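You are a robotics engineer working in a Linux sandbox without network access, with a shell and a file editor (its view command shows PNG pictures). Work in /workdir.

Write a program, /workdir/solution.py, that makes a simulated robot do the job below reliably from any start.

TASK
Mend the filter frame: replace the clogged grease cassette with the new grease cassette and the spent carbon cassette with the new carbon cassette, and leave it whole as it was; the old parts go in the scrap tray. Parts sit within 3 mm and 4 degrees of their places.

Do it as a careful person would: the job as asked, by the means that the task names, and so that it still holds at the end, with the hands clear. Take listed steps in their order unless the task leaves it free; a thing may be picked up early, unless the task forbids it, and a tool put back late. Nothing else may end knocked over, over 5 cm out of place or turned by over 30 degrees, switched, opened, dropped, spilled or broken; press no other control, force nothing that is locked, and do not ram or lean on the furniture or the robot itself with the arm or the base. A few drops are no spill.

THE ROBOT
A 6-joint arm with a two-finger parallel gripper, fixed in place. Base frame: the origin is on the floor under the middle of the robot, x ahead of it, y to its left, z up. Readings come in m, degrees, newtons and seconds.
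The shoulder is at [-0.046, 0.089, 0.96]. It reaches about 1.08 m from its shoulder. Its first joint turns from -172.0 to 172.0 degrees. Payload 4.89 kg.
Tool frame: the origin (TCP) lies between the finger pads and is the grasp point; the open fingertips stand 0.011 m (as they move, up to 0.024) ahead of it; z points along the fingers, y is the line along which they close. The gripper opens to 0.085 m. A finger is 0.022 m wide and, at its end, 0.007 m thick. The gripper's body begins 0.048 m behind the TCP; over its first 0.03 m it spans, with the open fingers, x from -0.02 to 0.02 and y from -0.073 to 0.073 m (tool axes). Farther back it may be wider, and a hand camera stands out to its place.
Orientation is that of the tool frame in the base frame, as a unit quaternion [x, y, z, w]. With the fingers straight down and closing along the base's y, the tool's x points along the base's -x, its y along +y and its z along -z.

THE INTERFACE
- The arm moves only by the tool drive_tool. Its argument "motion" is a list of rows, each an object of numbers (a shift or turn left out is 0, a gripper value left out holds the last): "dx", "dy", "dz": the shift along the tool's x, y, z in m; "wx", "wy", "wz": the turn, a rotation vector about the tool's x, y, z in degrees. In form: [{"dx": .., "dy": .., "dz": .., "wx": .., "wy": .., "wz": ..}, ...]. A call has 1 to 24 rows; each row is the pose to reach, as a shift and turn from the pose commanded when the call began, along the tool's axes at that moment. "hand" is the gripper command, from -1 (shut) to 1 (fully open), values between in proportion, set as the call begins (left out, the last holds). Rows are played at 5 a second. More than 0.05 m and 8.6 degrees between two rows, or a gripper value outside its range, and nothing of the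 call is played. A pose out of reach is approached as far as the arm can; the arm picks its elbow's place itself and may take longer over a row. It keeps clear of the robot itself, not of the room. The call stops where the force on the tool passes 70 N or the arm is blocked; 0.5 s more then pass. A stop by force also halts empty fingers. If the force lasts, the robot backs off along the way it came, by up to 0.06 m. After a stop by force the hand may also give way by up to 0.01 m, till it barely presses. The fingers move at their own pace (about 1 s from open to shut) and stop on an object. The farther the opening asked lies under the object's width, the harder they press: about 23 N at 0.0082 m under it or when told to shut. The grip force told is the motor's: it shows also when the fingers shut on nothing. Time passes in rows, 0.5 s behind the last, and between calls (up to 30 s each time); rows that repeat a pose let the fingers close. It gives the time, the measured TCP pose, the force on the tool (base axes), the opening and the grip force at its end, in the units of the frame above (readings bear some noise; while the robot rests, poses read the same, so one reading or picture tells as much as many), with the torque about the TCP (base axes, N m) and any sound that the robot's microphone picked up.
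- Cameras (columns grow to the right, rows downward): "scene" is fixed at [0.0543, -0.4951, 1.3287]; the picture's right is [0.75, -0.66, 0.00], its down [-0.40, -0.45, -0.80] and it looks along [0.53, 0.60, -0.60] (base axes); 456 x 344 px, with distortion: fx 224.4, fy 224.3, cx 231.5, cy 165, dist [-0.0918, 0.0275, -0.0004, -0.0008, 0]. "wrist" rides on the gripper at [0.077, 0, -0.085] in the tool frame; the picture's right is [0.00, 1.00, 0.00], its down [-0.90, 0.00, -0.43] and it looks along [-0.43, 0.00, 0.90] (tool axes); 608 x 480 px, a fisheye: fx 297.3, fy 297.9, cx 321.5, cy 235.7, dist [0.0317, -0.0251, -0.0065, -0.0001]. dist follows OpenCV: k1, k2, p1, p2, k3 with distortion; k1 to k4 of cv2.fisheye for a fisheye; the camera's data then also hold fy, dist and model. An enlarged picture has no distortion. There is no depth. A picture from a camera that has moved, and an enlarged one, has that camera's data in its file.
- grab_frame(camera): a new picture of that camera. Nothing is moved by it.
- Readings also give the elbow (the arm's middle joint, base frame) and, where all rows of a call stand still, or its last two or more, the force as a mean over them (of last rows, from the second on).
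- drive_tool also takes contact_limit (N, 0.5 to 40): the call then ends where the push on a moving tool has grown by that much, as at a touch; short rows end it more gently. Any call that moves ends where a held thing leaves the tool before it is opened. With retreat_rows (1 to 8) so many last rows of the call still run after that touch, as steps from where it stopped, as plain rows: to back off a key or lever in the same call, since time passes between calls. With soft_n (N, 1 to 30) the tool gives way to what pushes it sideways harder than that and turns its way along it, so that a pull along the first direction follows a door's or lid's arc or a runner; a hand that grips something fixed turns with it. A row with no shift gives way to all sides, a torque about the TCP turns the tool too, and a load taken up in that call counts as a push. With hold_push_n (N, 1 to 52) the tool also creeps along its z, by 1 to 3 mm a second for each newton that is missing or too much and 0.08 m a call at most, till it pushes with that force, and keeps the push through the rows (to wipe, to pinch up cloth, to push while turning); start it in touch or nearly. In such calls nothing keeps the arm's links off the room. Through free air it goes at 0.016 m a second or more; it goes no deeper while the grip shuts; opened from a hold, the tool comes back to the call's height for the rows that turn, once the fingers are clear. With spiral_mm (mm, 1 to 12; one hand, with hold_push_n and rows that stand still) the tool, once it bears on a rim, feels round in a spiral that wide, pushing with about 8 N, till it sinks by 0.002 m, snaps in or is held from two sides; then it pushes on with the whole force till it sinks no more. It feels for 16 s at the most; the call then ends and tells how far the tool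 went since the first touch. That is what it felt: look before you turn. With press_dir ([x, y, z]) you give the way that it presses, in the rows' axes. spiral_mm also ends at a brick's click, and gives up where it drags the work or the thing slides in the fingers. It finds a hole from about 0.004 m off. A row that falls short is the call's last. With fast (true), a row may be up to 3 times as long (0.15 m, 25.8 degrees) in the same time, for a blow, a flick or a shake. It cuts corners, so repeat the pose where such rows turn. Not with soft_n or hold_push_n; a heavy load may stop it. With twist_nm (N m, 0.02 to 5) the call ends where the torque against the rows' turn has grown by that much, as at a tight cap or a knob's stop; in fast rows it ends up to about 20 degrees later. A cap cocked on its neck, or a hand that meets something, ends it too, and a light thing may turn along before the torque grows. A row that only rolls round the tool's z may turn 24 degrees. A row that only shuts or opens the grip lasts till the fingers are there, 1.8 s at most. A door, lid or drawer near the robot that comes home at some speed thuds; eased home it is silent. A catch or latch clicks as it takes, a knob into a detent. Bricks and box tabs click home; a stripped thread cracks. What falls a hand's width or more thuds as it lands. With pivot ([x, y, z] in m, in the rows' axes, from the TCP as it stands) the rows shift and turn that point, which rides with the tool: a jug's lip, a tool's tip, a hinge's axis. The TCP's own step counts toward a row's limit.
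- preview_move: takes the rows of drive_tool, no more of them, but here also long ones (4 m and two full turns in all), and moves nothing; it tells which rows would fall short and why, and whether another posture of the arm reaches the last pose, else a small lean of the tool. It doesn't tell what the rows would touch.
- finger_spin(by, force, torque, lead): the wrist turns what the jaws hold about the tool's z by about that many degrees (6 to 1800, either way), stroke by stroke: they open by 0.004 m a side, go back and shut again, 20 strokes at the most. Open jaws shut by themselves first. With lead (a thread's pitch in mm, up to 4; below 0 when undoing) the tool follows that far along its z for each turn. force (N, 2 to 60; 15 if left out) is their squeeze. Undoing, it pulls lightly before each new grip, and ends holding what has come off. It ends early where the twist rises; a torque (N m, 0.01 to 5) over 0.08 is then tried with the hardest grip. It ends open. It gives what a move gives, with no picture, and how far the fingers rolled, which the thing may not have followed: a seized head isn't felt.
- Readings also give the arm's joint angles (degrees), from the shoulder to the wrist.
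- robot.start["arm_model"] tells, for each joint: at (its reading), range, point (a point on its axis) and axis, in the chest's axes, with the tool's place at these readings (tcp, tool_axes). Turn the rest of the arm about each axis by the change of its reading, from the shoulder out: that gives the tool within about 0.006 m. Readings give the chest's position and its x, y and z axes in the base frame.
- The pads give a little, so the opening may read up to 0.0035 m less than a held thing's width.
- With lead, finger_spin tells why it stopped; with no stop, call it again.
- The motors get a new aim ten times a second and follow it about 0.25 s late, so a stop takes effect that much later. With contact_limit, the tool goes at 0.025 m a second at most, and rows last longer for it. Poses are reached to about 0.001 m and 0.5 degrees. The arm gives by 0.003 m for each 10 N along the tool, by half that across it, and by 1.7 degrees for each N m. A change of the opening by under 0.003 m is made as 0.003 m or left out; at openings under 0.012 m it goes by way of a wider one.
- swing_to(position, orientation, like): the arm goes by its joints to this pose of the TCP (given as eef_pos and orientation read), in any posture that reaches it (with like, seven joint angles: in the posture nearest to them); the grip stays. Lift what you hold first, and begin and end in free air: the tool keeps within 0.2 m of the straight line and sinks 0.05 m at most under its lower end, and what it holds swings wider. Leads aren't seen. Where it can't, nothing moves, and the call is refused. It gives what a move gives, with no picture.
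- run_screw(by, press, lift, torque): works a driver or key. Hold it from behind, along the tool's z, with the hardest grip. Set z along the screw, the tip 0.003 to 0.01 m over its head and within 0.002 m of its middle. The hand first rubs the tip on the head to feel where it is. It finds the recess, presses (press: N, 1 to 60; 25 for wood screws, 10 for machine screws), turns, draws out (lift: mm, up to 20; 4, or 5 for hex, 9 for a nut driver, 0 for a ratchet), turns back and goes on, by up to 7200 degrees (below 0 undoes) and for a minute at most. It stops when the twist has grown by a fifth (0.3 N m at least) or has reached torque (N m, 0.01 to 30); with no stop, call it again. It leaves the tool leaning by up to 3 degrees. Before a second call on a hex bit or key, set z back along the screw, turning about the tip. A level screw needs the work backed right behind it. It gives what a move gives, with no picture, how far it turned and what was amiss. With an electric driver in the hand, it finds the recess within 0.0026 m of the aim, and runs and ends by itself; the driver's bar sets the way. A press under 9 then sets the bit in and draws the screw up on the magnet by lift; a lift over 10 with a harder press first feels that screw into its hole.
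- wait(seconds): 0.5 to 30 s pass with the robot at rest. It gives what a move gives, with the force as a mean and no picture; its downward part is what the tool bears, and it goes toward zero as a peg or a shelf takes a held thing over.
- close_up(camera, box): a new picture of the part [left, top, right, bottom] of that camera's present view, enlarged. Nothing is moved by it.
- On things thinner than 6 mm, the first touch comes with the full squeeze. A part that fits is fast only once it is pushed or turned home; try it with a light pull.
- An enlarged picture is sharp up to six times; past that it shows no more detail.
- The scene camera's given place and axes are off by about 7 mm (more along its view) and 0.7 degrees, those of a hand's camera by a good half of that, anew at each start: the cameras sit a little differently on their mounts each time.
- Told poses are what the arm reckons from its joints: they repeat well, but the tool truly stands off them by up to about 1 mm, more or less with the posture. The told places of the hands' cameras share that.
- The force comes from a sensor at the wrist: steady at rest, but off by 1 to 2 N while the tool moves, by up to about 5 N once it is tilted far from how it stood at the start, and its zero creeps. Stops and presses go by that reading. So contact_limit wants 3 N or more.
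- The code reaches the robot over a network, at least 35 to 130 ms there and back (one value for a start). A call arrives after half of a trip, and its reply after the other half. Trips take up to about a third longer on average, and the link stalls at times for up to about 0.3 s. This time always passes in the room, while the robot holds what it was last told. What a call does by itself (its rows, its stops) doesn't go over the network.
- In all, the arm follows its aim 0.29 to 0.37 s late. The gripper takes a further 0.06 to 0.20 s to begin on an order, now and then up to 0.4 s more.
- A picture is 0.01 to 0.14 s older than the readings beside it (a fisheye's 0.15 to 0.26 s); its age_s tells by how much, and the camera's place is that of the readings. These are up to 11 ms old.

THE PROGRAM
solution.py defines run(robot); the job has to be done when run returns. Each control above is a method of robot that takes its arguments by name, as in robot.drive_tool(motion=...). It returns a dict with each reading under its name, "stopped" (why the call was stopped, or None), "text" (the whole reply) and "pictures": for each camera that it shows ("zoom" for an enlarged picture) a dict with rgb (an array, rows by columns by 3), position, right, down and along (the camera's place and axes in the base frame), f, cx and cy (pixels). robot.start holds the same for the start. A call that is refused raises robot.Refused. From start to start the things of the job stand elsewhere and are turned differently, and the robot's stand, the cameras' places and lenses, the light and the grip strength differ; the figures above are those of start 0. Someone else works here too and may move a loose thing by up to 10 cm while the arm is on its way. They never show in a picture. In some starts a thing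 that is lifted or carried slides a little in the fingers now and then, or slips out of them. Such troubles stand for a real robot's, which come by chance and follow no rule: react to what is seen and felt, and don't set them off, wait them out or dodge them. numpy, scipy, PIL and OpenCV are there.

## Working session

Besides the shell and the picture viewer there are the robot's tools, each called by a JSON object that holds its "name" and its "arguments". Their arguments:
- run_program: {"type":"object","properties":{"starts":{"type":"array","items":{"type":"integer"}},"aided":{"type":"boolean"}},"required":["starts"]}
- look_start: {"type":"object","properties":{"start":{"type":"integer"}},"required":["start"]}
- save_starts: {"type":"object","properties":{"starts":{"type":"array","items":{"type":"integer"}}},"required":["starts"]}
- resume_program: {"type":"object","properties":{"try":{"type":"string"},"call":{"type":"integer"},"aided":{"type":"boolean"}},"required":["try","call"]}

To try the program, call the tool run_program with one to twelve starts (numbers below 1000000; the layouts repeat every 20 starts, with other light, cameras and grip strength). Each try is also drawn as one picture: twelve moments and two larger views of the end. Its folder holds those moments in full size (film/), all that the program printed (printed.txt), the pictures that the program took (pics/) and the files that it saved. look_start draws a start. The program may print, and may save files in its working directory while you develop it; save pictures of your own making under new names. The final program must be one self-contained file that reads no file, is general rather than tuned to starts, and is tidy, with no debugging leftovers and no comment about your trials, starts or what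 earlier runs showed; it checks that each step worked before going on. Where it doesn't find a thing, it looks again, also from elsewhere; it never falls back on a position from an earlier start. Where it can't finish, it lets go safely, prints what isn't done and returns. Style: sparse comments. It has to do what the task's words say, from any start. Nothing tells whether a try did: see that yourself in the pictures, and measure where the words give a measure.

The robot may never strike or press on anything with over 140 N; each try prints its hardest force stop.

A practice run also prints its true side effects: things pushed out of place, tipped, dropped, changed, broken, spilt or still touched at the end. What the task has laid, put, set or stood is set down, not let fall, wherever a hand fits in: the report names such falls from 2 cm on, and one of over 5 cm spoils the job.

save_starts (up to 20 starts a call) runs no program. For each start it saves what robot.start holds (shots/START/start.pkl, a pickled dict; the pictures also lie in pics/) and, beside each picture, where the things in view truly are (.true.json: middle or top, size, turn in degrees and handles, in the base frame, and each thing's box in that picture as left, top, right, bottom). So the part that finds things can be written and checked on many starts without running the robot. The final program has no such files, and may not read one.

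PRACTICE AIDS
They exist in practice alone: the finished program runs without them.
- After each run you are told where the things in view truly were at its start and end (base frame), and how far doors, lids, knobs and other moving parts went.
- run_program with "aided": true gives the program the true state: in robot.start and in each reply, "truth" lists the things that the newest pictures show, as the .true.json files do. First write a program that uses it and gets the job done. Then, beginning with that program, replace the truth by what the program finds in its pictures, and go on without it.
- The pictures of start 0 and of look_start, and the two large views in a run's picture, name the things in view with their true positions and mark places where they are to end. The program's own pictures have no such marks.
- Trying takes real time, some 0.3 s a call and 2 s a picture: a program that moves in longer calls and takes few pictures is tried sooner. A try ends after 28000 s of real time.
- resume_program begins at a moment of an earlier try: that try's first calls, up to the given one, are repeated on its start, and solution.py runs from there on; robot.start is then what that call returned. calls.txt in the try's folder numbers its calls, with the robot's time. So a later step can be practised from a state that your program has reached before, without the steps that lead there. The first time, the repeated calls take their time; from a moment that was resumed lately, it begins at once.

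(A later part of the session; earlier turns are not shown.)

```bash
cd /workdir; cat dev/tools.py dev/base.py dev/t1.py dev/e4.py dev/mos.py; cat lay.py; python3 lay.py
```

```text
import pickle,sys
sys.path.insert(0,'/workdir/dev')
from vision import *
def loadview(f,mount):
    d=pickle.load(open(f,'rb'))
    T=np.eye(4); T[:3,:3]=d['R']; T[:3,3]=d['p']
    v=View(d['pic'],T,d.get('w',0.085),mount); v.name=f; v.truth=d.get('truth'); return v
def draw(view,bodies,scale=2,crop=None,match=True):
    im=cv2.resize(np.asarray(view.pic['rgb'])[:,:,::-1],None,fx=scale,fy=scale,interpolation=cv2.INTER_CUBIC)
    for k,(s,T) in enumerate(bodies):
        c=Contour(view,s,T,bodies[:k]+bodies[k+1:],3)
        r,w=c.match(1.5)
        for uv,ri,wi in zip(c.uv,r,w):
            col=(0,255,0) if wi>0 and abs(ri)<1 else (0,0,255)
            cv2.circle(im,tuple(np.round(((uv+.5)*scale-.5)*16).astype(int)),14,col,-1,cv2.LINE_AA,4)
    return im
SH=dict(F=frame_shape(),E=grease_shape(BRIGHT,DARK),Eo=grease_shape(YELLOW,RED),C=carbon_shape(DARK,0.1),Co=carbon_shape(ANY,0.7),G=grid_shape(),R=retainer_shape(),T=tray_shape())
def fmt(T): 
    e=Rotation.from_matrix(T[:3,:3]).as_euler('ZYX',degrees=True)
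    return '[%.1f %.1f %.1f] yaw %.2f p %.2f r %.2f'%(*(T[:3,3]*1000),*e)
import pickle
import numpy as np
import cv2
from scipy.spatial.transform import Rotation as Rot

DOWN = np.diag([-1.0, 1.0, -1.0])


def rz(deg):
    return Rot.from_euler('z', deg, degrees=True).as_matrix()


def ry(deg):
    return Rot.from_euler('y', deg, degrees=True).as_matrix()


def rx(deg):
    return Rot.from_euler('x', deg, degrees=True).as_matrix()


class Arm:
    def __init__(self, robot):
        self.robot = robot
        self.take(robot.start)
        self.cp, self.cR = self.p.copy(), self.R.copy()

    def take(self, r):
        self.r = r
        self.p = np.array(r['eef_pos'], float)
        self.R = Rot.from_quat(r['orientation']).as_matrix()
        self.f = np.array(r['force'], float)
        self.w = r['width']
        return r

    def rows(self, poses):
        out = []
        for p, R in poses:
            d = self.cR.T @ (p - self.cp)
            w = Rot.from_matrix(self.cR.T @ R).as_rotvec(degrees=True)
            out.append(dict(zip(('dx', 'dy', 'dz', 'wx', 'wy', 'wz'), map(float, (*d, *w)))))
        return out

    def go(self, p, R=None, step=0.04, turn=8.0, hold=0, **kw):
        p = np.array(p, float)
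        R = self.cR if R is None else R
        y0, y1 = [np.degrees(np.arctan2(-M[0, 1], M[1, 1])) for M in (self.cR, R)]
        T0, T1 = rz(-y0) @ self.cR, rz(-y1) @ R
        w = Rot.from_matrix(T1 @ T0.T).as_rotvec()
        n = int(max(1, np.ceil(np.linalg.norm(p - self.cp) / step), np.ceil(np.hypot(y1 - y0, np.degrees(np.linalg.norm(w))) / turn)))
        poses = [(self.cp + (p - self.cp) * k / n, rz(y0 + (y1 - y0) * k / n) @ Rot.from_rotvec(w * k / n).as_matrix() @ T0) for k in range(1, n + 1)]
        poses += [poses[-1]] * hold
        for i in range(0, len(poses), 20):
            part = poses[i:i + 20]
            r = self.take(self.robot.drive_tool(motion=self.rows(part), **kw))
            if r['stopped']:
                self.cp, self.cR = self.p.copy(), self.R.copy()
                break
            self.cp, self.cR = part[-1]
            if np.linalg.norm(self.cp - self.p) > 0.02:
                print(r['text'])
                raise RuntimeError('short')
        return r

    def grip(self, width, n=1):
        return self.go(self.cp, hand=float(np.clip(width / 0.085 * 2 - 1, -1, 1)), hold=n - 1)

    def snap(self, name, cam='wrist', box=None):
        r = self.robot.grab_frame(camera=cam) if box is None else self.robot.close_up(camera=cam, box=box)
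        pic = r['pictures'][cam if box is None else 'zoom']
        cv2.imwrite(name + '.png', pic['rgb'][:, :, ::-1])
        pickle.dump(dict(pic=pic, p=self.p, R=self.R, w=self.w, truth=r.get('truth')), open(name + '.pkl', 'wb'))
        self.truth = r.get('truth')
        return pic

    def tell(self, *names):
        for t in self.truth or []:
            if any(n in t['name'] for n in names):
                print('    ', t['name'], t.get('centre'), t.get('yaw'), t.get('tilt'), t.get('foot_top_z'))

    def say(self, tag=''):
        r = self.r
        print(tag, 't %.1f' % r['t'], np.round(self.p, 4), 'cmd', np.round(self.cp, 4), 'F', self.f, 'T', r['wrist_torque'], 'w', self.w, r['gripper_force'], r['stopped'], {k: v for k, v in r.items() if 'sound' in k or 'hear' in k} or '')
from tools import *
import time
mount=np.eye(4)
for n in('over0','over1'):
    v=loadview(f'/workdir/runs/005_start17/{n}.pkl',mount)
    for k,z in (('F',.75),('T',.75),('E',.75),('C',.75),('R',.773),('G',.769)):
        t=time.time(); c=sweep(v,SH[k],(0.65,0.15,z),0.5); t1=time.time()-t
        print(n,k,'%.1fs'%t1)
        for T in c[:4]:
            t=time.time(); T2,q=fit([v],SH[k],T,[],spread(3,3,6,.3,.3,1.5)); print('   ',fmt(T),'->',fmt(T2),'q %.2f %.2fs'%(q,time.time()-t))

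def views(a, name, P, zoom=True):
    for k, (yaw, tilt, d, h) in enumerate([(0, 25, 0.0, 0.12), (90, 0, 0.03, 0.13), (-90, 0, 0.03, 0.13), (0, -15, 0.07, 0.11)]):
        R = rz(yaw) @ ry(tilt) @ DOWN
        p = np.array([P[0], P[1], 0.76 + h]) - rz(yaw) @ [d, 0, 0]
        a.go(p, R, hand=1, hold=2)
        a.snap(f'{name}_{k}')
        if zoom:
            a.snap(f'{name}_{k}z', box=[160, 20, 480, 340])


def pick(a, name, P, yaw):
    a.go([P[0], P[1], 0.89], rz(yaw) @ DOWN, hand=-0.2)
    a.go(P, step=0.02, hold=1)
    a.say(name + ' at')
    a.grip(0)
    a.say(name + ' grip')
    a.snap(name + '_grip')
    a.go(a.cp + [0, 0, 0.03], step=0.01, hold=3)
    a.say(name + ' lift')
    a.snap(name + '_lift'); a.tell(name.split('_')[0], 'frame')
    a.go([P[0], P[1], 0.89])


def put(a, name, P, yaw, lim=4):
    a.go([P[0], P[1], 0.89], rz(yaw) @ DOWN)
    a.go([P[0], P[1], P[2] + 0.03], hold=3)
    a.say(name + ' over')
    a.snap(name + '_over'); a.tell(name.split('_')[0])
    a.go([P[0], P[1], P[2] - 0.012], step=0.003, contact_limit=lim)
    a.say(name + ' down')
    print(a.r['text'].split('\n')[:3])
    a.go(a.cp, hold=2)
    a.say(name + ' still')
    a.grip(0.034)
    a.go([P[0], P[1], 0.89])
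    a.snap(name + '_put'); a.tell(name.split('_')[0], 'frame')


def run(robot):
    a = Arm(robot)
    X, Y = 0.608, 0.247
    a.go([X, Y, 0.95], DOWN)
    views(a, 'full', [X, Y])
    pick(a, 'retainer_a', [X, Y + .065, 0.818], 90)
    put(a, 'retainer_ap', [0.42, -0.36, 0.818 - 0.033], 90)
    views(a, 'ret', [0.42, -0.36])
    pick(a, 'retainer_b', [X, Y - .065, 0.818], 90)
    put(a, 'retainer_bp', [0.42, -0.48, 0.818 - 0.033], 90)
    views(a, 'grids', [X, Y])
    pick(a, 'grid_a', [X + .01, Y + .065, 0.799], 0)
    put(a, 'grid_ap', [0.82, 0.32, 0.799 - 0.017], 0)
    pick(a, 'grid_b', [X + .01, Y - .065, 0.799], 0)
    put(a, 'grid_bp', [0.42, -0.62, 0.799 - 0.029], 0)
    views(a, 'grid', [0.42, -0.62])
    views(a, 'carb', [X, Y])
    pick(a, 'carbon_o', [X + .01, Y, 0.799], 0)
    put(a, 'carbon_op', [0.785, 0.544, 0.799 - 0.005], 0)
    views(a, 'grea', [X, Y])
    pick(a, 'grease_o', [X - .07, Y, 0.799], 90)
    put(a, 'grease_op', [0.535, 0.544, 0.799], 90)
    views(a, 'empty', [X, Y])
    views(a, 'ng', [0.587, -0.066])
    pick(a, 'grease_n', [0.587 - .07, -0.066, 0.795], 90)
    put(a, 'grease_np', [X - .07, Y, 0.799], 90)
    views(a, 'ngin', [X, Y], False)
    views(a, 'nc', [0.823, -0.121])
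    pick(a, 'carbon_n', [0.823, -0.121, 0.790], 98)
    put(a, 'carbon_np', [X + .01, Y, 0.799], 0)
    views(a, 'ncin', [X, Y], False)
    pick(a, 'grid_a2', [0.82, 0.32, 0.799 - 0.017], 0)
    put(a, 'grid_a2p', [X + .01, Y + .065, 0.799], 0)
    pick(a, 'grid_b2', [0.42, -0.62, 0.799 - 0.029], 0)
    put(a, 'grid_b2p', [X + .01, Y - .065, 0.799], 0)
    pick(a, 'retainer_a2', [0.42, -0.36, 0.818 - 0.033], 90)
    put(a, 'retainer_a2p', [X, Y + .065, 0.818], 90, 25)
    pick(a, 'retainer_b2', [0.42, -0.48, 0.818 - 0.033], 90)
    put(a, 'retainer_b2p', [X, Y - .065, 0.818], 90, 25)
    views(a, 'done', [X, Y], False)
import sys,cv2,numpy as np
out,cols,size=sys.argv[1],int(sys.argv[2]),int(sys.argv[3])
ims=[]
for f in sys.argv[4:]:
    rot=f.endswith('^')
    im=cv2.imread(f.rstrip('^'))
    if rot: im=im[::-1,::-1]
    s=size/im.shape[1]
    ims.append(cv2.resize(im,None,fx=s,fy=s,interpolation=cv2.INTER_CUBIC if s>1 else cv2.INTER_AREA))
H=max(i.shape[0] for i in ims)
ims=[np.pad(i[:, :size],((0,H-i.shape[0]),(0,size-i[:, :size].shape[1]),(0,0))) for i in ims]
while len(ims)%cols: ims.append(np.zeros_like(ims[0]))
cv2.imwrite(out,np.vstack([np.hstack(ims[i:i+cols]) for i in range(0,len(ims),cols)]))
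import json,pickle,numpy as np
for s in range(20):
    seen={}
    for c in('scene','wrist'):
        for t in json.load(open(f'shots/{s}/pics/000_{c}.true.json'))['things']:
            seen[(t['name'],tuple(t.get('centre',t.get('top'))))]=t
    st=pickle.load(open(f'shots/{s}/start.pkl','rb'))
    print('==',s,st['eef_pos'],st['orientation'],st['chest position'],st['pictures']['scene']['position'],st['pictures']['wrist']['f'],st['pictures']['wrist']['rgb'].shape,st['pictures']['scene']['rgb'].shape)
    for (n,c),t in seen.items(): print('  ',n,c,t['size'],t.get('yaw'),t.get('foot_top_z'), {k:v for k,v in t.items() if k not in('name','centre','top','size','yaw','foot_top_z','box','tilt')} or '')
== 0 [0.3191, 0.5165, 1.0546] [-0.001, 1.0, 0.0, 0.0] [0.0001, -0.0001, 0.9599] [ 0.0543 -0.4951  1.3287] 297.3 (480, 608, 3) (344, 456, 3)
   filter frame (0.802, 0.231, 0.792) [0.266, 0.218, 0.079] -86.0 [0.752, 0.831] 
   new grease cassette (0.61, -0.049, 0.771) [0.24, 0.16, 0.038] -92.0 [0.752, 0.79] 
   new carbon cassette (0.793, -0.057, 0.767) [0.24, 0.138, 0.031] -92.0 [0.752, 0.783] 
   backing grid (0.792, 0.295, 0.779) [0.11, 0.138, 0.021] -86.0 [0.769, 0.79] 
   backing grid (0.801, 0.166, 0.779) [0.11, 0.138, 0.021] -86.0 [0.769, 0.79] 
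   wire retainer (0.782, 0.295, 0.795) [0.08, 0.184, 0.043] -86.0 [0.773, 0.816] 
   wire retainer (0.791, 0.165, 0.795) [0.08, 0.184, 0.043] -86.0 [0.773, 0.816] 
   clogged grease cassette (0.787, 0.23, 0.775) [0.24, 0.16, 0.038] -86.0 [0.756, 0.794] 
   spent carbon cassette (0.796, 0.231, 0.776) [0.24, 0.138, 0.031] -86.0 [0.761, 0.792] 
   scrap (0.739, 0.556, 0.756) [0.284, 0.374] -92.0 None 
== 1 [0.3658, 0.4447, 1.0071] [-0.001, 1.0, 0.0, -0.001] [-0.0, -0.0002, 0.96] [ 0.056  -0.645   1.4911] 297.3 (480, 608, 3) (344, 456, 3)
   filter frame (0.689, 0.312, 0.792) [0.266, 0.218, 0.079] -94.0 [0.752, 0.831] 
   new grease cassette (0.59, 0.021, 0.771) [0.24, 0.16, 0.038] -90.0 [0.752, 0.79] 
   new carbon cassette (0.773, 0.022, 0.767) [0.24, 0.138, 0.031] -90.0 [0.752, 0.783] 
   backing grid (0.688, 0.377, 0.779) [0.11, 0.138, 0.021] -94.0 [0.769, 0.79] 
   backing grid (0.678, 0.248, 0.779) [0.11, 0.138, 0.021] -94.0 [0.769, 0.79] 
   wire retainer (0.678, 0.378, 0.795) [0.08, 0.184, 0.043] -94.0 [0.773, 0.816] 
   wire retainer (0.668, 0.248, 0.795) [0.08, 0.184, 0.043] -94.0 [0.773, 0.816] 
   clogged grease cassette (0.673, 0.313, 0.775) [0.24, 0.16, 0.038] -94.0 [0.756, 0.794] 
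   spent carbon cassette (0.683, 0.312, 0.776) [0.24, 0.138, 0.031] -94.0 [0.761, 0.792] 
   scrap (0.692, 0.632, 0.756) [0.284, 0.374] -90.0 None 
   brown work board (0.694, 0.327, 0.746) [0.92, 0.41, 0.012] -90.0 [0.74, 0.752] 
== 2 [0.3616, 0.4236, 1.0411] [0.0, 1.0, 0.001, 0.0] [0.0, -0.0001, 0.9598] [ 0.054  -0.4953  1.3283] 297.3 (480, 608, 3) (344, 456, 3)
   filter frame (0.597, 0.259, 0.792) [0.266, 0.218, 0.079] -95.0 [0.752, 0.831] 
   new grease cassette (0.455, -0.033, 0.771) [0.24, 0.16, 0.038] -91.0 [0.752, 0.79] 
   new carbon cassette (0.693, -0.032, 0.767) [0.24, 0.138, 0.031] -79.0 [0.752, 0.783] 
   backing grid (0.597, 0.324, 0.779) [0.11, 0.138, 0.021] -95.0 [0.769, 0.79] 
   backing grid (0.586, 0.195, 0.779) [0.11, 0.138, 0.021] -95.0 [0.769, 0.79] 
   wire retainer (0.587, 0.325, 0.795) [0.08, 0.184, 0.043] -95.0 [0.773, 0.816] 
   wire retainer (0.576, 0.196, 0.795) [0.08, 0.184, 0.043] -95.0 [0.773, 0.816] 
   clogged grease cassette (0.581, 0.26, 0.775) [0.24, 0.16, 0.038] -95.0 [0.756, 0.794] 
   spent carbon cassette (0.591, 0.259, 0.776) [0.24, 0.138, 0.031] -95.0 [0.761, 0.792] 
   scrap (0.575, 0.574, 0.756) [0.284, 0.374] -91.0 None 
   scrap tray (0.575, 0.574, 0.772) [0.29, 0.38, 0.04] -91.0 [0.752, 0.792] 
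   brown work board (0.567, 0.27, 0.746) [0.92, 0.41, 0.012] -91.0 [0.74, 0.752] 
== 3 [0.5596, 0.0311, 1.0711] [0.002, 1.0, 0.0, 0.0] [-0.0, 0.0, 0.9601] [ 0.2261 -0.4972  1.3289] 297.3 (480, 608, 3) (344, 456, 3)
   filter frame (0.758, 0.214, 0.792) [0.266, 0.218, 0.079] -87.0 [0.752, 0.831] 
   new grease cassette (0.628, -0.064, 0.771) [0.24, 0.16, 0.038] -90.0 [0.752, 0.79] 
   new carbon cassette (0.869, -0.065, 0.767) [0.24, 0.138, 0.031] 88.0 [0.752, 0.783] 
   backing grid (0.75, 0.278, 0.779) [0.11, 0.138, 0.021] -87.0 [0.769, 0.79] 
   backing grid (0.755, 0.149, 0.779) [0.11, 0.138, 0.021] -87.0 [0.769, 0.79] 
   wire retainer (0.74, 0.278, 0.795) [0.08, 0.184, 0.043] -87.0 [0.773, 0.816] 
   wire retainer (0.746, 0.148, 0.795) [0.08, 0.184, 0.043] -87.0 [0.773, 0.816] 
   clogged grease cassette (0.743, 0.213, 0.775) [0.24, 0.16, 0.038] -87.0 [0.756, 0.794] 
   spent carbon cassette (0.753, 0.213, 0.776) [0.24, 0.138, 0.031] -87.0 [0.761, 0.792] 
   scrap (0.729, 0.547, 0.756) [0.284, 0.374] -90.0 None 
   brown work board (0.731, 0.242, 0.746) [0.92, 0.41, 0.012] -90.0 [0.74, 0.752] 
== 4 [0.3624, 0.2748, 1.0467] [-0.001, 1.0, 0.0, 0.0] [-0.0001, 0.0001, 0.96] [ 0.2257 -0.6468  1.3287] 297.3 (480, 608, 3) (344, 456, 3)
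   filter frame (0.649, 0.295, 0.792) [0.266, 0.218, 0.079] -80.0 [0.752, 0.831] 
   new grease cassette (0.574, -0.04, 0.771) [0.24, 0.16, 0.038] 97.0 [0.752, 0.79] 
   new carbon cassette (0.827, -0.038, 0.767) [0.24, 0.138, 0.031] -99.0 [0.752, 0.783] 
   backing grid (0.632, 0.358, 0.779) [0.11, 0.138, 0.021] -80.0 [0.769, 0.79] 
   backing grid (0.654, 0.229, 0.779) [0.11, 0.138, 0.021] -80.0 [0.769, 0.79] 
   wire retainer (0.622, 0.356, 0.795) [0.08, 0.184, 0.043] -80.0 [0.773, 0.816] 
   wire retainer (0.644, 0.228, 0.795) [0.08, 0.184, 0.043] -80.0 [0.773, 0.816] 
   clogged grease cassette (0.633, 0.292, 0.775) [0.24, 0.16, 0.038] -80.0 [0.756, 0.794] 
   spent carbon cassette (0.643, 0.294, 0.776) [0.24, 0.138, 0.031] -80.0 [0.761, 0.792] 
   scrap (0.665, 0.624, 0.756) [0.284, 0.374] -89.0 None 
   brown work board (0.669, 0.319, 0.746) [0.92, 0.41, 0.012] -89.0 [0.74, 0.752] 
== 5 [0.5555, 0.1194, 1.0448] [0.001, 1.0, -0.001, 0.0] [-0.0, 0.0001, 0.9602] [0.0567 0.4982 1.3294] 297.3 (480, 608, 3) (344, 456, 3)
   filter frame (0.706, 0.343, 0.792) [0.266, 0.218, 0.079] -90.0 [0.752, 0.831] 
   new grease cassette (0.517, 0.073, 0.771) [0.24, 0.16, 0.038] -90.0 [0.752, 0.79] 
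   new carbon cassette (0.7, 0.073, 0.767) [0.24, 0.138, 0.031] -90.0 [0.752, 0.783] 
   backing grid (0.7, 0.408, 0.779) [0.11, 0.138, 0.021] -90.0 [0.769, 0.79] 
   backing grid (0.7, 0.278, 0.779) [0.11, 0.138, 0.021] -90.0 [0.769, 0.79] 
   wire retainer (0.69, 0.408, 0.795) [0.08, 0.184, 0.043] -90.0 [0.773, 0.816] 
   wire retainer (0.69, 0.278, 0.795) [0.08, 0.184, 0.043] -90.0 [0.773, 0.816] 
   clogged grease cassette (0.69, 0.343, 0.775) [0.24, 0.16, 0.038] -90.0 [0.756, 0.794] 
   spent carbon cassette (0.7, 0.343, 0.776) [0.24, 0.138, 0.031] -90.0 [0.761, 0.792] 
   scrap (0.619, 0.683, 0.756) [0.284, 0.374] -90.0 None 
   brown work board (0.621, 0.378, 0.746) [0.92, 0.41, 0.012] -90.0 [0.74, 0.752] 
== 6 [0.5337, 0.3272, 1.0345] [0.0, 1.0, 0.0, 0.0] [0.0001, -0.0, 0.9601] [ 0.4042 -0.4941  1.3297] 297.3 (480, 608, 3) (344, 456, 3)
   filter frame (0.811, 0.299, 0.792) [0.266, 0.218, 0.079] -94.0 [0.752, 0.831] 
   new grease cassette (0.688, -0.007, 0.771) [0.24, 0.16, 0.038] -89.0 [0.752, 0.79] 
   new carbon cassette (0.871, -0.003, 0.767) [0.24, 0.138, 0.031] -89.0 [0.752, 0.783] 
   backing grid (0.81, 0.364, 0.779) [0.11, 0.138, 0.021] -94.0 [0.769, 0.79] 
   backing grid (0.801, 0.234, 0.779) [0.11, 0.138, 0.021] -94.0 [0.769, 0.79] 
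   wire retainer (0.8, 0.365, 0.795) [0.08, 0.184, 0.043] -94.0 [0.773, 0.816] 
   wire retainer (0.791, 0.235, 0.795) [0.08, 0.184, 0.043] -94.0 [0.773, 0.816] 
   clogged grease cassette (0.795, 0.3, 0.775) [0.24, 0.16, 0.038] -94.0 [0.756, 0.794] 
   spent carbon cassette (0.805, 0.299, 0.776) [0.24, 0.138, 0.031] -94.0 [0.761, 0.792] 
   scrap (0.778, 0.605, 0.756) [0.284, 0.374] -89.0 None 
   brown work board (0.785, 0.3, 0.746) [0.92, 0.41, 0.012] -89.0 [0.74, 0.752] 
== 7 [0.3771, 0.3816, 1.007] [0.0, 1.0, 0.0, 0.0] [-0.0, 0.0001, 0.96] [ 0.0545 -0.6455  1.3286] 297.3 (480, 608, 3) (344, 456, 3)
   filter frame (0.665, 0.198, 0.792) [0.266, 0.218, 0.079] -93.0 [0.752, 0.831] 
   new grease cassette (0.593, -0.132, 0.771) [0.24, 0.16, 0.038] 95.0 [0.752, 0.79] 
   new carbon cassette (0.83, -0.126, 0.767) [0.24, 0.138, 0.031] 6.0 [0.752, 0.783] 
   backing grid (0.662, 0.264, 0.779) [0.11, 0.138, 0.021] -93.0 [0.769, 0.79] 
   backing grid (0.655, 0.134, 0.779) [0.11, 0.138, 0.021] -93.0 [0.769, 0.79] 
   wire retainer (0.652, 0.264, 0.795) [0.08, 0.184, 0.043] -93.0 [0.773, 0.816] 
   wire retainer (0.645, 0.134, 0.795) [0.08, 0.184, 0.043] -93.0 [0.773, 0.816] 
   clogged grease cassette (0.649, 0.199, 0.775) [0.24, 0.16, 0.038] -93.0 [0.756, 0.794] 
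   spent carbon cassette (0.659, 0.199, 0.776) [0.24, 0.138, 0.031] -93.0 [0.761, 0.792] 
   scrap (0.722, 0.518, 0.756) [0.284, 0.374] -90.0 None 
   scrap tray (0.722, 0.518, 0.772) [0.29, 0.38, 0.04] -90.0 [0.752, 0.792] 
== 8 [0.2415, 0.4275, 1.1012] [0.0, 1.0, 0.0, 0.0] [-0.0001, -0.0001, 0.9601] [0.4001 0.6454 1.4869] 297.3 (480, 608, 3) (344, 456, 3)
   filter frame (0.803, 0.366, 0.792) [0.266, 0.218, 0.079] -81.0 [0.752, 0.831] 
   new grease cassette (0.589, 0.079, 0.771) [0.24, 0.16, 0.038] 90.0 [0.752, 0.79] 
   new carbon cassette (0.857, 0.058, 0.767) [0.24, 0.138, 0.031] -78.0 [0.752, 0.783] 
   backing grid (0.788, 0.43, 0.779) [0.11, 0.138, 0.021] -81.0 [0.769, 0.79] 
   backing grid (0.807, 0.301, 0.779) [0.11, 0.138, 0.021] -81.0 [0.769, 0.79] 
   wire retainer (0.778, 0.428, 0.795) [0.08, 0.184, 0.043] -81.0 [0.773, 0.816] 
   wire retainer (0.797, 0.3, 0.795) [0.08, 0.184, 0.043] -81.0 [0.773, 0.816] 
   clogged grease cassette (0.788, 0.364, 0.775) [0.24, 0.16, 0.038] -81.0 [0.756, 0.794] 
   spent carbon cassette (0.798, 0.365, 0.776) [0.24, 0.138, 0.031] -81.0 [0.761, 0.792] 
   scrap (0.728, 0.695, 0.756) [0.284, 0.374] -90.0 None 
== 9 [0.34, 0.2671, 1.0143] [-0.001, 1.0, 0.0, 0.0] [-0.0001, 0.0001, 0.9599] [ 0.2247 -0.4942  1.3304] 297.3 (480, 608, 3) (344, 456, 3)
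   filter frame (0.82, 0.2, 0.792) [0.266, 0.218, 0.079] -97.0 [0.752, 0.831] 
   new grease cassette (0.66, -0.074, 0.771) [0.24, 0.16, 0.038] -92.0 [0.752, 0.79] 
   new carbon cassette (0.913, -0.133, 0.767) [0.24, 0.138, 0.031] -84.0 [0.752, 0.783] 
   backing grid (0.822, 0.265, 0.779) [0.11, 0.138, 0.021] -97.0 [0.769, 0.79] 
   backing grid (0.806, 0.136, 0.779) [0.11, 0.138, 0.021] -97.0 [0.769, 0.79] 
   wire retainer (0.812, 0.267, 0.795) [0.08, 0.184, 0.043] -97.0 [0.773, 0.816] 
   wire retainer (0.796, 0.138, 0.795) [0.08, 0.184, 0.043] -97.0 [0.773, 0.816] 
   clogged grease cassette (0.804, 0.202, 0.775) [0.24, 0.16, 0.038] -97.0 [0.756, 0.794] 
   spent carbon cassette (0.814, 0.201, 0.776) [0.24, 0.138, 0.031] -97.0 [0.761, 0.792] 
   scrap (0.784, 0.532, 0.756) [0.284, 0.374] -92.0 None 
== 10 [0.2114, 0.4659, 1.1051] [0.001, 1.0, 0.001, 0.002] [0.0, -0.0, 0.96] [ 0.3978 -0.6432  1.4872] 297.3 (480, 608, 3) (344, 456, 3)
   filter frame (0.618, 0.253, 0.792) [0.266, 0.218, 0.079] -84.0 [0.752, 0.831] 
   new grease cassette (0.479, -0.049, 0.771) [0.24, 0.16, 0.038] -90.0 [0.752, 0.79] 
   new carbon cassette (0.662, -0.05, 0.767) [0.24, 0.138, 0.031] -90.0 [0.752, 0.783] 
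   backing grid (0.606, 0.317, 0.779) [0.11, 0.138, 0.021] -84.0 [0.769, 0.79] 
   backing grid (0.619, 0.188, 0.779) [0.11, 0.138, 0.021] -84.0 [0.769, 0.79] 
   wire retainer (0.596, 0.316, 0.795) [0.08, 0.184, 0.043] -84.0 [0.773, 0.816] 
   wire retainer (0.609, 0.187, 0.795) [0.08, 0.184, 0.043] -84.0 [0.773, 0.816] 
   clogged grease cassette (0.603, 0.251, 0.775) [0.24, 0.16, 0.038] -84.0 [0.756, 0.794] 
   spent carbon cassette (0.613, 0.252, 0.776) [0.24, 0.138, 0.031] -84.0 [0.761, 0.792] 
   scrap (0.587, 0.56, 0.756) [0.284, 0.374] -90.0 None 
== 11 [0.4885, -0.2593, 1.0385] [0.0, 1.0, -0.001, 0.0] [0.0001, -0.0002, 0.96] [0.2288 0.6472 1.4846] 297.3 (480, 608, 3) (344, 456, 3)
   filter frame (0.669, 0.218, 0.792) [0.266, 0.218, 0.079] -95.0 [0.752, 0.831] 
   new grease cassette (0.572, -0.079, 0.771) [0.24, 0.16, 0.038] -90.0 [0.752, 0.79] 
   new carbon cassette (0.796, -0.142, 0.767) [0.24, 0.138, 0.031] 51.0 [0.752, 0.783] 
   backing grid (0.669, 0.283, 0.779) [0.11, 0.138, 0.021] -95.0 [0.769, 0.79] 
   backing grid (0.657, 0.154, 0.779) [0.11, 0.138, 0.021] -95.0 [0.769, 0.79] 
   wire retainer (0.659, 0.284, 0.795) [0.08, 0.184, 0.043] -95.0 [0.773, 0.816] 
   wire retainer (0.647, 0.155, 0.795) [0.08, 0.184, 0.043] -95.0 [0.773, 0.816] 
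   clogged grease cassette (0.653, 0.219, 0.775) [0.24, 0.16, 0.038] -95.0 [0.756, 0.794] 
   spent carbon cassette (0.663, 0.218, 0.776) [0.24, 0.138, 0.031] -95.0 [0.761, 0.792] 
   scrap (0.682, 0.53, 0.756) [0.284, 0.374] -90.0 None 
   impeller (0.629, -0.545, 0.758) [0.11, 0.11, 0.036] -90.0 [0.74, 0.776] 
   impeller thumb nut (0.729, -0.49, 0.754) [0.026, 0.026, 0.028] -90.0 [0.74, 0.768] 
== 12 [0.546, -0.0806, 1.0542] [-0.001, 1.0, 0.0, 0.0] [-0.0, -0.0001, 0.96] [0.2219 0.6446 1.3278] 297.3 (480, 608, 3) (344, 456, 3)
   filter frame (0.738, 0.216, 0.792) [0.266, 0.218, 0.079] -83.0 [0.752, 0.831] 
   new grease cassette (0.587, -0.134, 0.771) [0.24, 0.16, 0.038] 87.0 [0.752, 0.79] 
   new carbon cassette (0.781, -0.123, 0.767) [0.24, 0.138, 0.031] 91.0 [0.752, 0.783] 
   backing grid (0.725, 0.28, 0.779) [0.11, 0.138, 0.021] -83.0 [0.769, 0.79] 
   backing grid (0.74, 0.151, 0.779) [0.11, 0.138, 0.021] -83.0 [0.769, 0.79] 
   wire retainer (0.715, 0.279, 0.795) [0.08, 0.184, 0.043] -83.0 [0.773, 0.816] 
   wire retainer (0.73, 0.149, 0.795) [0.08, 0.184, 0.043] -83.0 [0.773, 0.816] 
   clogged grease cassette (0.723, 0.214, 0.775) [0.24, 0.16, 0.038] -83.0 [0.756, 0.794] 
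   spent carbon cassette (0.733, 0.215, 0.776) [0.24, 0.138, 0.031] -83.0 [0.761, 0.792] 
   scrap (0.718, 0.531, 0.756) [0.284, 0.374] -90.0 None 
== 13 [0.4029, 0.2629, 1.0436] [0.0, 1.0, 0.0, 0.0] [-0.0, 0.0001, 0.96] [ 0.0548 -0.4961  1.3283] 297.3 (480, 608, 3) (344, 456, 3)
   filter frame (0.749, 0.198, 0.792) [0.266, 0.218, 0.079] -93.0 [0.752, 0.831] 
   new grease cassette (0.627, -0.084, 0.771) [0.24, 0.16, 0.038] -89.0 [0.752, 0.79] 
   new carbon cassette (0.81, -0.081, 0.767) [0.24, 0.138, 0.031] -89.0 [0.752, 0.783] 
   backing grid (0.747, 0.263, 0.779) [0.11, 0.138, 0.021] -93.0 [0.769, 0.79] 
   backing grid (0.74, 0.134, 0.779) [0.11, 0.138, 0.021] -93.0 [0.769, 0.79] 
   wire retainer (0.737, 0.264, 0.795) [0.08, 0.184, 0.043] -93.0 [0.773, 0.816] 
   wire retainer (0.73, 0.134, 0.795) [0.08, 0.184, 0.043] -93.0 [0.773, 0.816] 
   clogged grease cassette (0.734, 0.199, 0.775) [0.24, 0.16, 0.038] -93.0 [0.756, 0.794] 
   spent carbon cassette (0.744, 0.199, 0.776) [0.24, 0.138, 0.031] -93.0 [0.761, 0.792] 
   scrap (0.724, 0.528, 0.756) [0.284, 0.374] -89.0 None 
   brown work board (0.728, 0.223, 0.746) [0.92, 0.41, 0.012] -89.0 [0.74, 0.752] 
== 14 [0.346, 0.5036, 1.0329] [0.0, 1.0, 0.001, 0.0] [0.0001, 0.0001, 0.9601] [0.4001 0.6465 1.3254] 297.3 (480, 608, 3) (344, 456, 3)
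   filter frame (0.64, 0.291, 0.792) [0.266, 0.218, 0.079] -101.0 [0.752, 0.831] 
   new grease cassette (0.526, -0.007, 0.771) [0.24, 0.16, 0.038] -90.0 [0.752, 0.79] 
   new carbon cassette (0.709, -0.006, 0.767) [0.24, 0.138, 0.031] -90.0 [0.752, 0.783] 
   backing grid (0.646, 0.356, 0.779) [0.11, 0.138, 0.021] -101.0 [0.769, 0.79] 
   backing grid (0.622, 0.228, 0.779) [0.11, 0.138, 0.021] -101.0 [0.769, 0.79] 
   wire retainer (0.636, 0.358, 0.795) [0.08, 0.184, 0.043] -101.0 [0.773, 0.816] 
   wire retainer (0.612, 0.23, 0.795) [0.08, 0.184, 0.043] -101.0 [0.773, 0.816] 
   clogged grease cassette (0.624, 0.294, 0.775) [0.24, 0.16, 0.038] -101.0 [0.756, 0.794] 
   spent carbon cassette (0.634, 0.292, 0.776) [0.24, 0.138, 0.031] -101.0 [0.761, 0.792] 
   scrap (0.627, 0.604, 0.756) [0.284, 0.374] -90.0 None 
   scrap tray (0.627, 0.604, 0.772) [0.29, 0.38, 0.04] -90.0 [0.752, 0.792] 
== 15 [0.439, 0.3518, 1.1017] [-0.001, 1.0, 0.0, 0.0] [-0.0002, -0.0, 0.9602] [0.0543 0.6451 1.3286] 297.3 (480, 608, 3) (344, 456, 3)
   filter frame (0.751, 0.183, 0.792) [0.266, 0.218, 0.079] -86.0 [0.752, 0.831] 
   new grease cassette (0.637, -0.113, 0.771) [0.24, 0.16, 0.038] -89.0 [0.752, 0.79] 
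   new carbon cassette (0.82, -0.109, 0.767) [0.24, 0.138, 0.031] -89.0 [0.752, 0.783] 
   backing grid (0.741, 0.247, 0.779) [0.11, 0.138, 0.021] -86.0 [0.769, 0.79] 
   backing grid (0.75, 0.118, 0.779) [0.11, 0.138, 0.021] -86.0 [0.769, 0.79] 
   wire retainer (0.731, 0.247, 0.795) [0.08, 0.184, 0.043] -86.0 [0.773, 0.816] 
   wire retainer (0.74, 0.117, 0.795) [0.08, 0.184, 0.043] -86.0 [0.773, 0.816] 
   clogged grease cassette (0.736, 0.182, 0.775) [0.24, 0.16, 0.038] -86.0 [0.756, 0.794] 
   spent carbon cassette (0.746, 0.182, 0.776) [0.24, 0.138, 0.031] -86.0 [0.761, 0.792] 
   scrap (0.727, 0.499, 0.756) [0.284, 0.374] -89.0 None 
== 16 [0.3955, 0.4162, 1.067] [0.0, 1.0, 0.0, 0.0] [-0.0, 0.0001, 0.96] [ 0.0503 -0.6436  1.4885] 297.3 (480, 608, 3) (344, 456, 3)
   filter frame (0.612, 0.36, 0.792) [0.266, 0.218, 0.079] -96.0 [0.752, 0.831] 
   new grease cassette (0.535, 0.077, 0.771) [0.24, 0.16, 0.038] -89.0 [0.752, 0.79] 
   new carbon cassette (0.718, 0.079, 0.767) [0.24, 0.138, 0.031] -89.0 [0.752, 0.783] 
   backing grid (0.612, 0.425, 0.779) [0.11, 0.138, 0.021] -96.0 [0.769, 0.79] 
   backing grid (0.599, 0.296, 0.779) [0.11, 0.138, 0.021] -96.0 [0.769, 0.79] 
   wire retainer (0.602, 0.426, 0.795) [0.08, 0.184, 0.043] -96.0 [0.773, 0.816] 
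   wire retainer (0.59, 0.297, 0.795) [0.08, 0.184, 0.043] -96.0 [0.773, 0.816] 
   clogged grease cassette (0.596, 0.362, 0.775) [0.24, 0.16, 0.038] -96.0 [0.756, 0.794] 
   spent carbon cassette (0.606, 0.361, 0.776) [0.24, 0.138, 0.031] -96.0 [0.761, 0.792] 
   scrap (0.631, 0.688, 0.756) [0.284, 0.374] -89.0 None 
   brown work board (0.636, 0.383, 0.746) [0.92, 0.41, 0.012] -89.0 [0.74, 0.752] 
== 17 [0.4203, 0.213, 1.0635] [0.0, 1.0, -0.001, -0.001] [0.0, -0.0, 0.9599] [ 0.4031 -0.6448  1.3281] 297.3 (480, 608, 3) (344, 456, 3)
   filter frame (0.624, 0.247, 0.792) [0.266, 0.218, 0.079] -90.0 [0.752, 0.831] 
   new grease cassette (0.587, -0.066, 0.771) [0.24, 0.16, 0.038] -90.0 [0.752, 0.79] 
   new carbon cassette (0.823, -0.121, 0.767) [0.24, 0.138, 0.031] 8.0 [0.752, 0.783] 
   backing grid (0.618, 0.312, 0.779) [0.11, 0.138, 0.021] -90.0 [0.769, 0.79] 
   backing grid (0.618, 0.182, 0.779) [0.11, 0.138, 0.021] -90.0 [0.769, 0.79] 
   wire retainer (0.608, 0.312, 0.795) [0.08, 0.184, 0.043] -90.0 [0.773, 0.816] 
   wire retainer (0.608, 0.182, 0.795) [0.08, 0.184, 0.043] -90.0 [0.773, 0.816] 
   clogged grease cassette (0.608, 0.247, 0.775) [0.24, 0.16, 0.038] -90.0 [0.756, 0.794] 
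   spent carbon cassette (0.618, 0.247, 0.776) [0.24, 0.138, 0.031] -90.0 [0.761, 0.792] 
   scrap (0.692, 0.544, 0.756) [0.284, 0.374] -90.0 None 
   brown work board (0.692, 0.239, 0.746) [0.92, 0.41, 0.012] -90.0 [0.74, 0.752] 
== 18 [0.3684, 0.4159, 1.0684] [0.0, 1.0, -0.002, 0.0] [-0.0001, 0.0, 0.9599] [ 0.052  -0.6442  1.4881] 297.3 (480, 608, 3) (344, 456, 3)
   filter frame (0.687, 0.281, 0.792) [0.266, 0.218, 0.079] -97.0 [0.752, 0.831] 
   new grease cassette (0.618, -0.025, 0.771) [0.24, 0.16, 0.038] -89.0 [0.752, 0.79] 
   new carbon cassette (0.825, -0.067, 0.767) [0.24, 0.138, 0.031] 116.0 [0.752, 0.783] 
   backing grid (0.69, 0.346, 0.779) [0.11, 0.138, 0.021] -97.0 [0.769, 0.79] 
   backing grid (0.673, 0.217, 0.779) [0.11, 0.138, 0.021] -97.0 [0.769, 0.79] 
   wire retainer (0.68, 0.347, 0.795) [0.08, 0.184, 0.043] -97.0 [0.773, 0.816] 
   wire retainer (0.663, 0.218, 0.795) [0.08, 0.184, 0.043] -97.0 [0.773, 0.816] 
   clogged grease cassette (0.672, 0.282, 0.775) [0.24, 0.16, 0.038] -97.0 [0.756, 0.794] 
   spent carbon cassette (0.682, 0.281, 0.776) [0.24, 0.138, 0.031] -97.0 [0.761, 0.792] 
   scrap (0.709, 0.587, 0.756) [0.284, 0.374] -89.0 None 
== 19 [0.6054, -0.1335, 1.0172] [0.0, 1.0, 0.0, 0.0] [-0.0001, 0.0, 0.96] [0.3989 0.6459 1.4867] 297.3 (480, 608, 3) (344, 456, 3)
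   filter frame (0.615, 0.213, 0.792) [0.266, 0.218, 0.079] -88.0 [0.752, 0.831] 
   new grease cassette (0.504, -0.088, 0.771) [0.24, 0.16, 0.038] -92.0 [0.752, 0.79] 
   new carbon cassette (0.712, -0.103, 0.767) [0.24, 0.138, 0.031] -70.0 [0.752, 0.783] 
   backing grid (0.606, 0.278, 0.779) [0.11, 0.138, 0.021] -88.0 [0.769, 0.79] 
   backing grid (0.611, 0.148, 0.779) [0.11, 0.138, 0.021] -88.0 [0.769, 0.79] 
   wire retainer (0.596, 0.278, 0.795) [0.08, 0.184, 0.043] -88.0 [0.773, 0.816] 
   wire retainer (0.601, 0.148, 0.795) [0.08, 0.184, 0.043] -88.0 [0.773, 0.816] 
   clogged grease cassette (0.599, 0.213, 0.775) [0.24, 0.16, 0.038] -88.0 [0.756, 0.794] 
   spent carbon cassette (0.609, 0.213, 0.776) [0.24, 0.138, 0.031] -88.0 [0.761, 0.792] 
   scrap (0.626, 0.519, 0.756) [0.284, 0.374] -92.0 None 
   brown work board (0.618, 0.214, 0.746) [0.92, 0.41, 0.012] -92.0 [0.74, 0.752] 
   impeller thumb nut (0.679, -0.49, 0.754) [0.026, 0.026, 0.028] -90.0 [0.74, 0.768] 
```

```bash
cd /workdir; ls runs/005_start17 runs/006_start17 | head -100 | tr '\n' ' '; python3 dev/mos.py /tmp/a.png 2 900 runs/005_start17/over0.png runs/005_start17/over1.png shots/17/pics/000_scene.png shots/11/pics/000_scene.png
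```

```text
runs/005_start17: c.pkl c.png calls.txt cz.pkl cz.png film film.png g.pkl g.png gz.pkl gz.png over0.pkl over0.png over1.pkl over1.png pics printed.txt r0.pkl r0.png r1.pkl r1.png r2_3.pkl r2_3.png r2_7.pkl r2_7.png r3.pkl r3.png r4.pkl r4.png solution.py  runs/006_start17: calls.txt carb_0.pkl carb_0.png carb_0z.pkl carb_0z.png carb_1.pkl carb_1.png carb_1z.pkl carb_1z.png carb_2.pkl carb_2.png carb_2z.pkl carb_2z.png carb_3.pkl carb_3.png carb_3z.pkl carb_3z.png carbon_n_grip.pkl carbon_n_grip.png carbon_n_lift.pkl carbon_n_lift.png carbon_np_over.pkl carbon_np_over.png carbon_np_put.pkl carbon_np_put.png carbon_o_grip.pkl carbon_o_grip.png carbon_o_lift.pkl carbon_o_lift.png carbon_op_over.pkl carbon_op_over.png carbon_op_put.pkl carbon_op_put.png done_0.pkl done_0.png done_1.pkl done_1.png done_2.pkl done_2.png done_3.pkl done_3.png empty_0.pkl empty_0.png empty_0z.pkl empty_0z.png empty_1.pkl empty_1.png empty_1z.pkl empty_1z.png empty_2.pkl empty_2.png empty_2z.pkl empty_2z.png empty_3.pkl empty_3.png empty_3z.pkl empty_3z.png film film.png full_0.pkl full_0.png full_0z.pkl full_0z.png full_1.pkl full_1.png full_1z.pkl full_1z.png 
```

View /tmp/a.png

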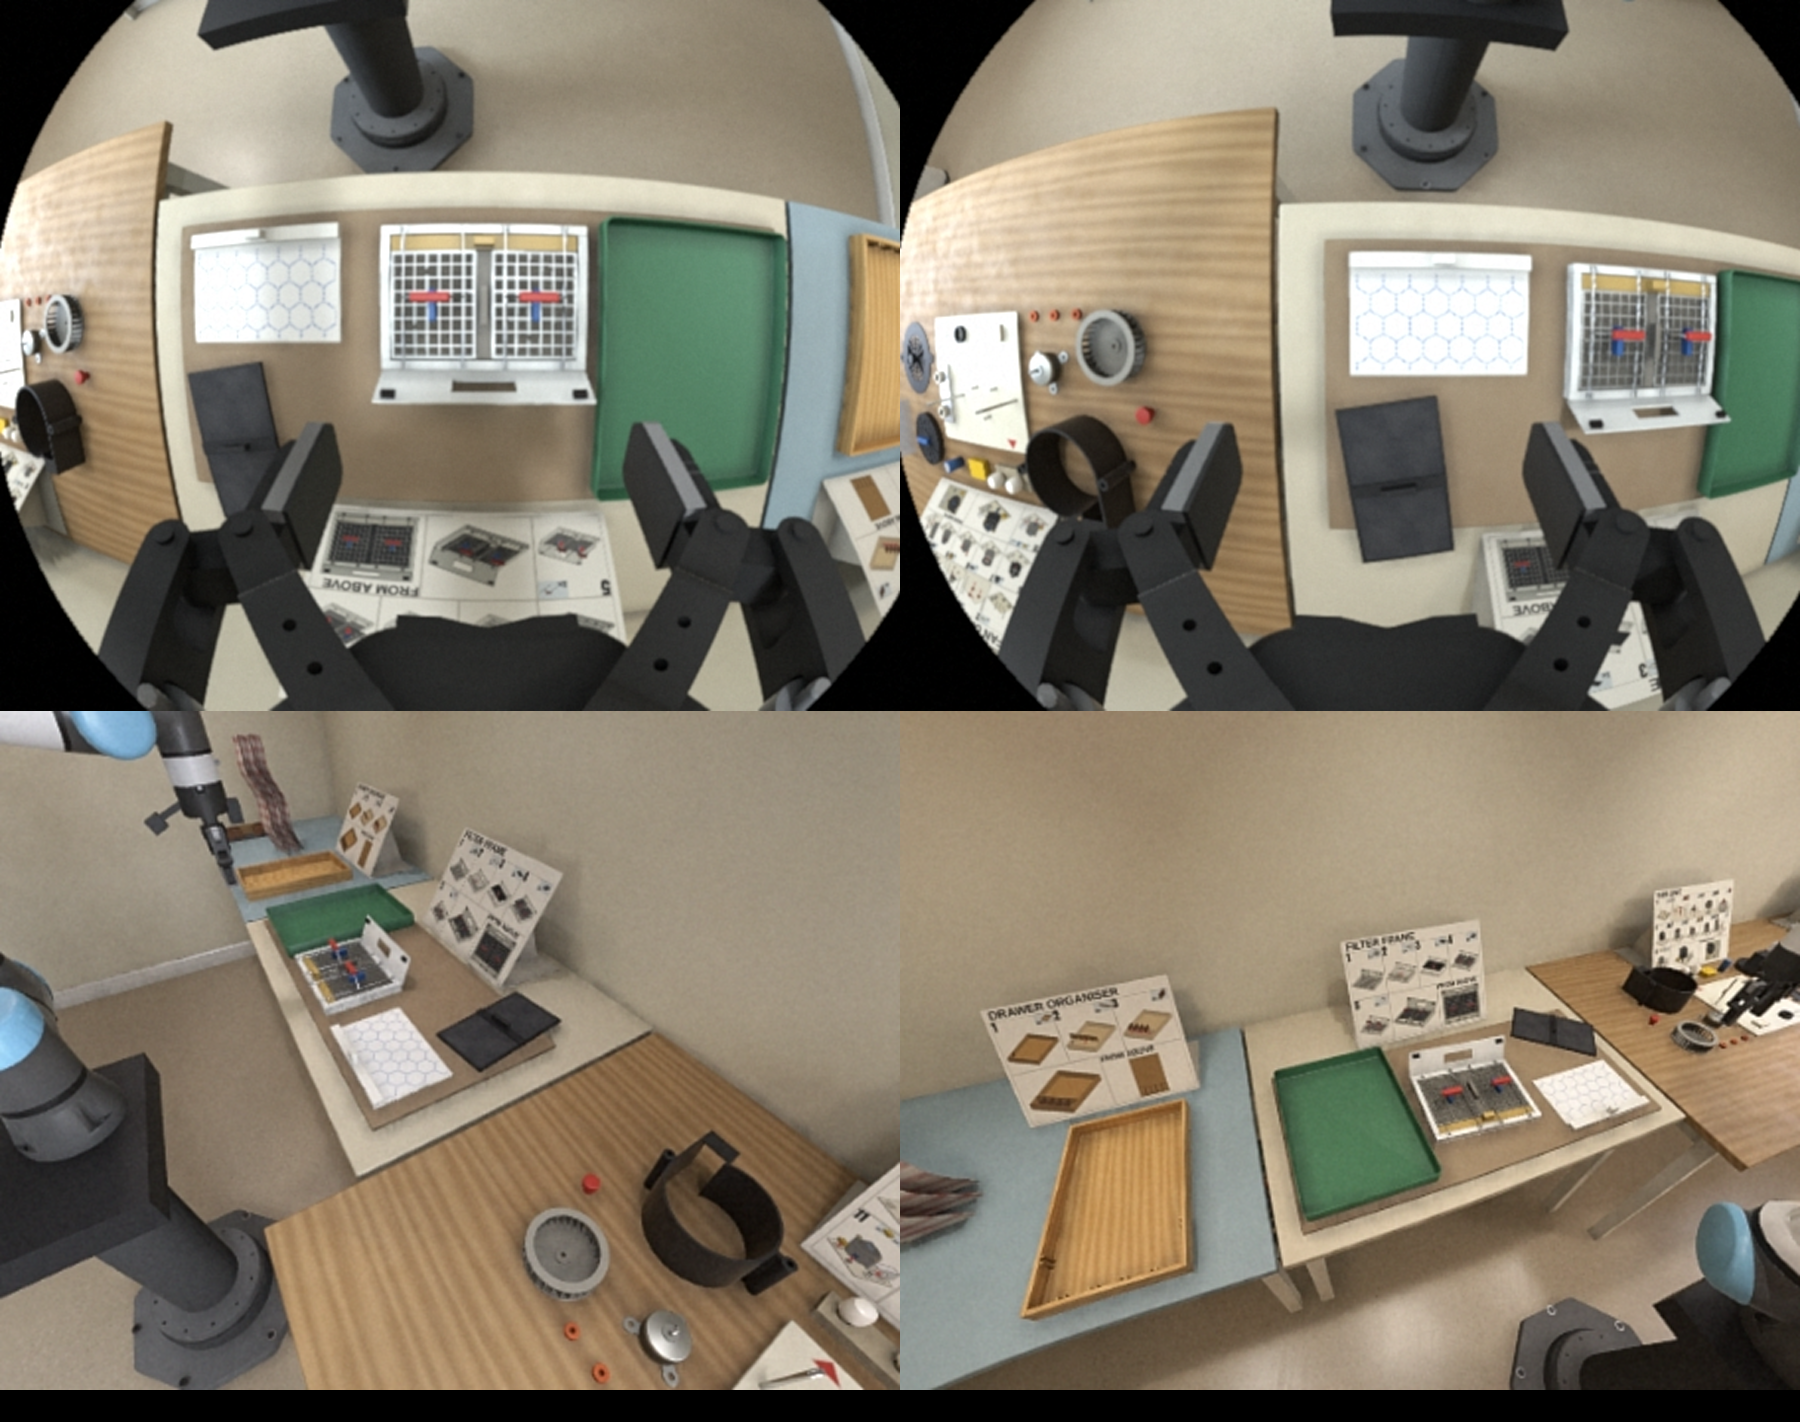

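```bash
cd /workdir; python3 dev/mos.py /tmp/a.png 4 480 $(for i in $(seq 0 19); do echo shots/$i/pics/000_scene.png; done)
```

```text
(no output)
```

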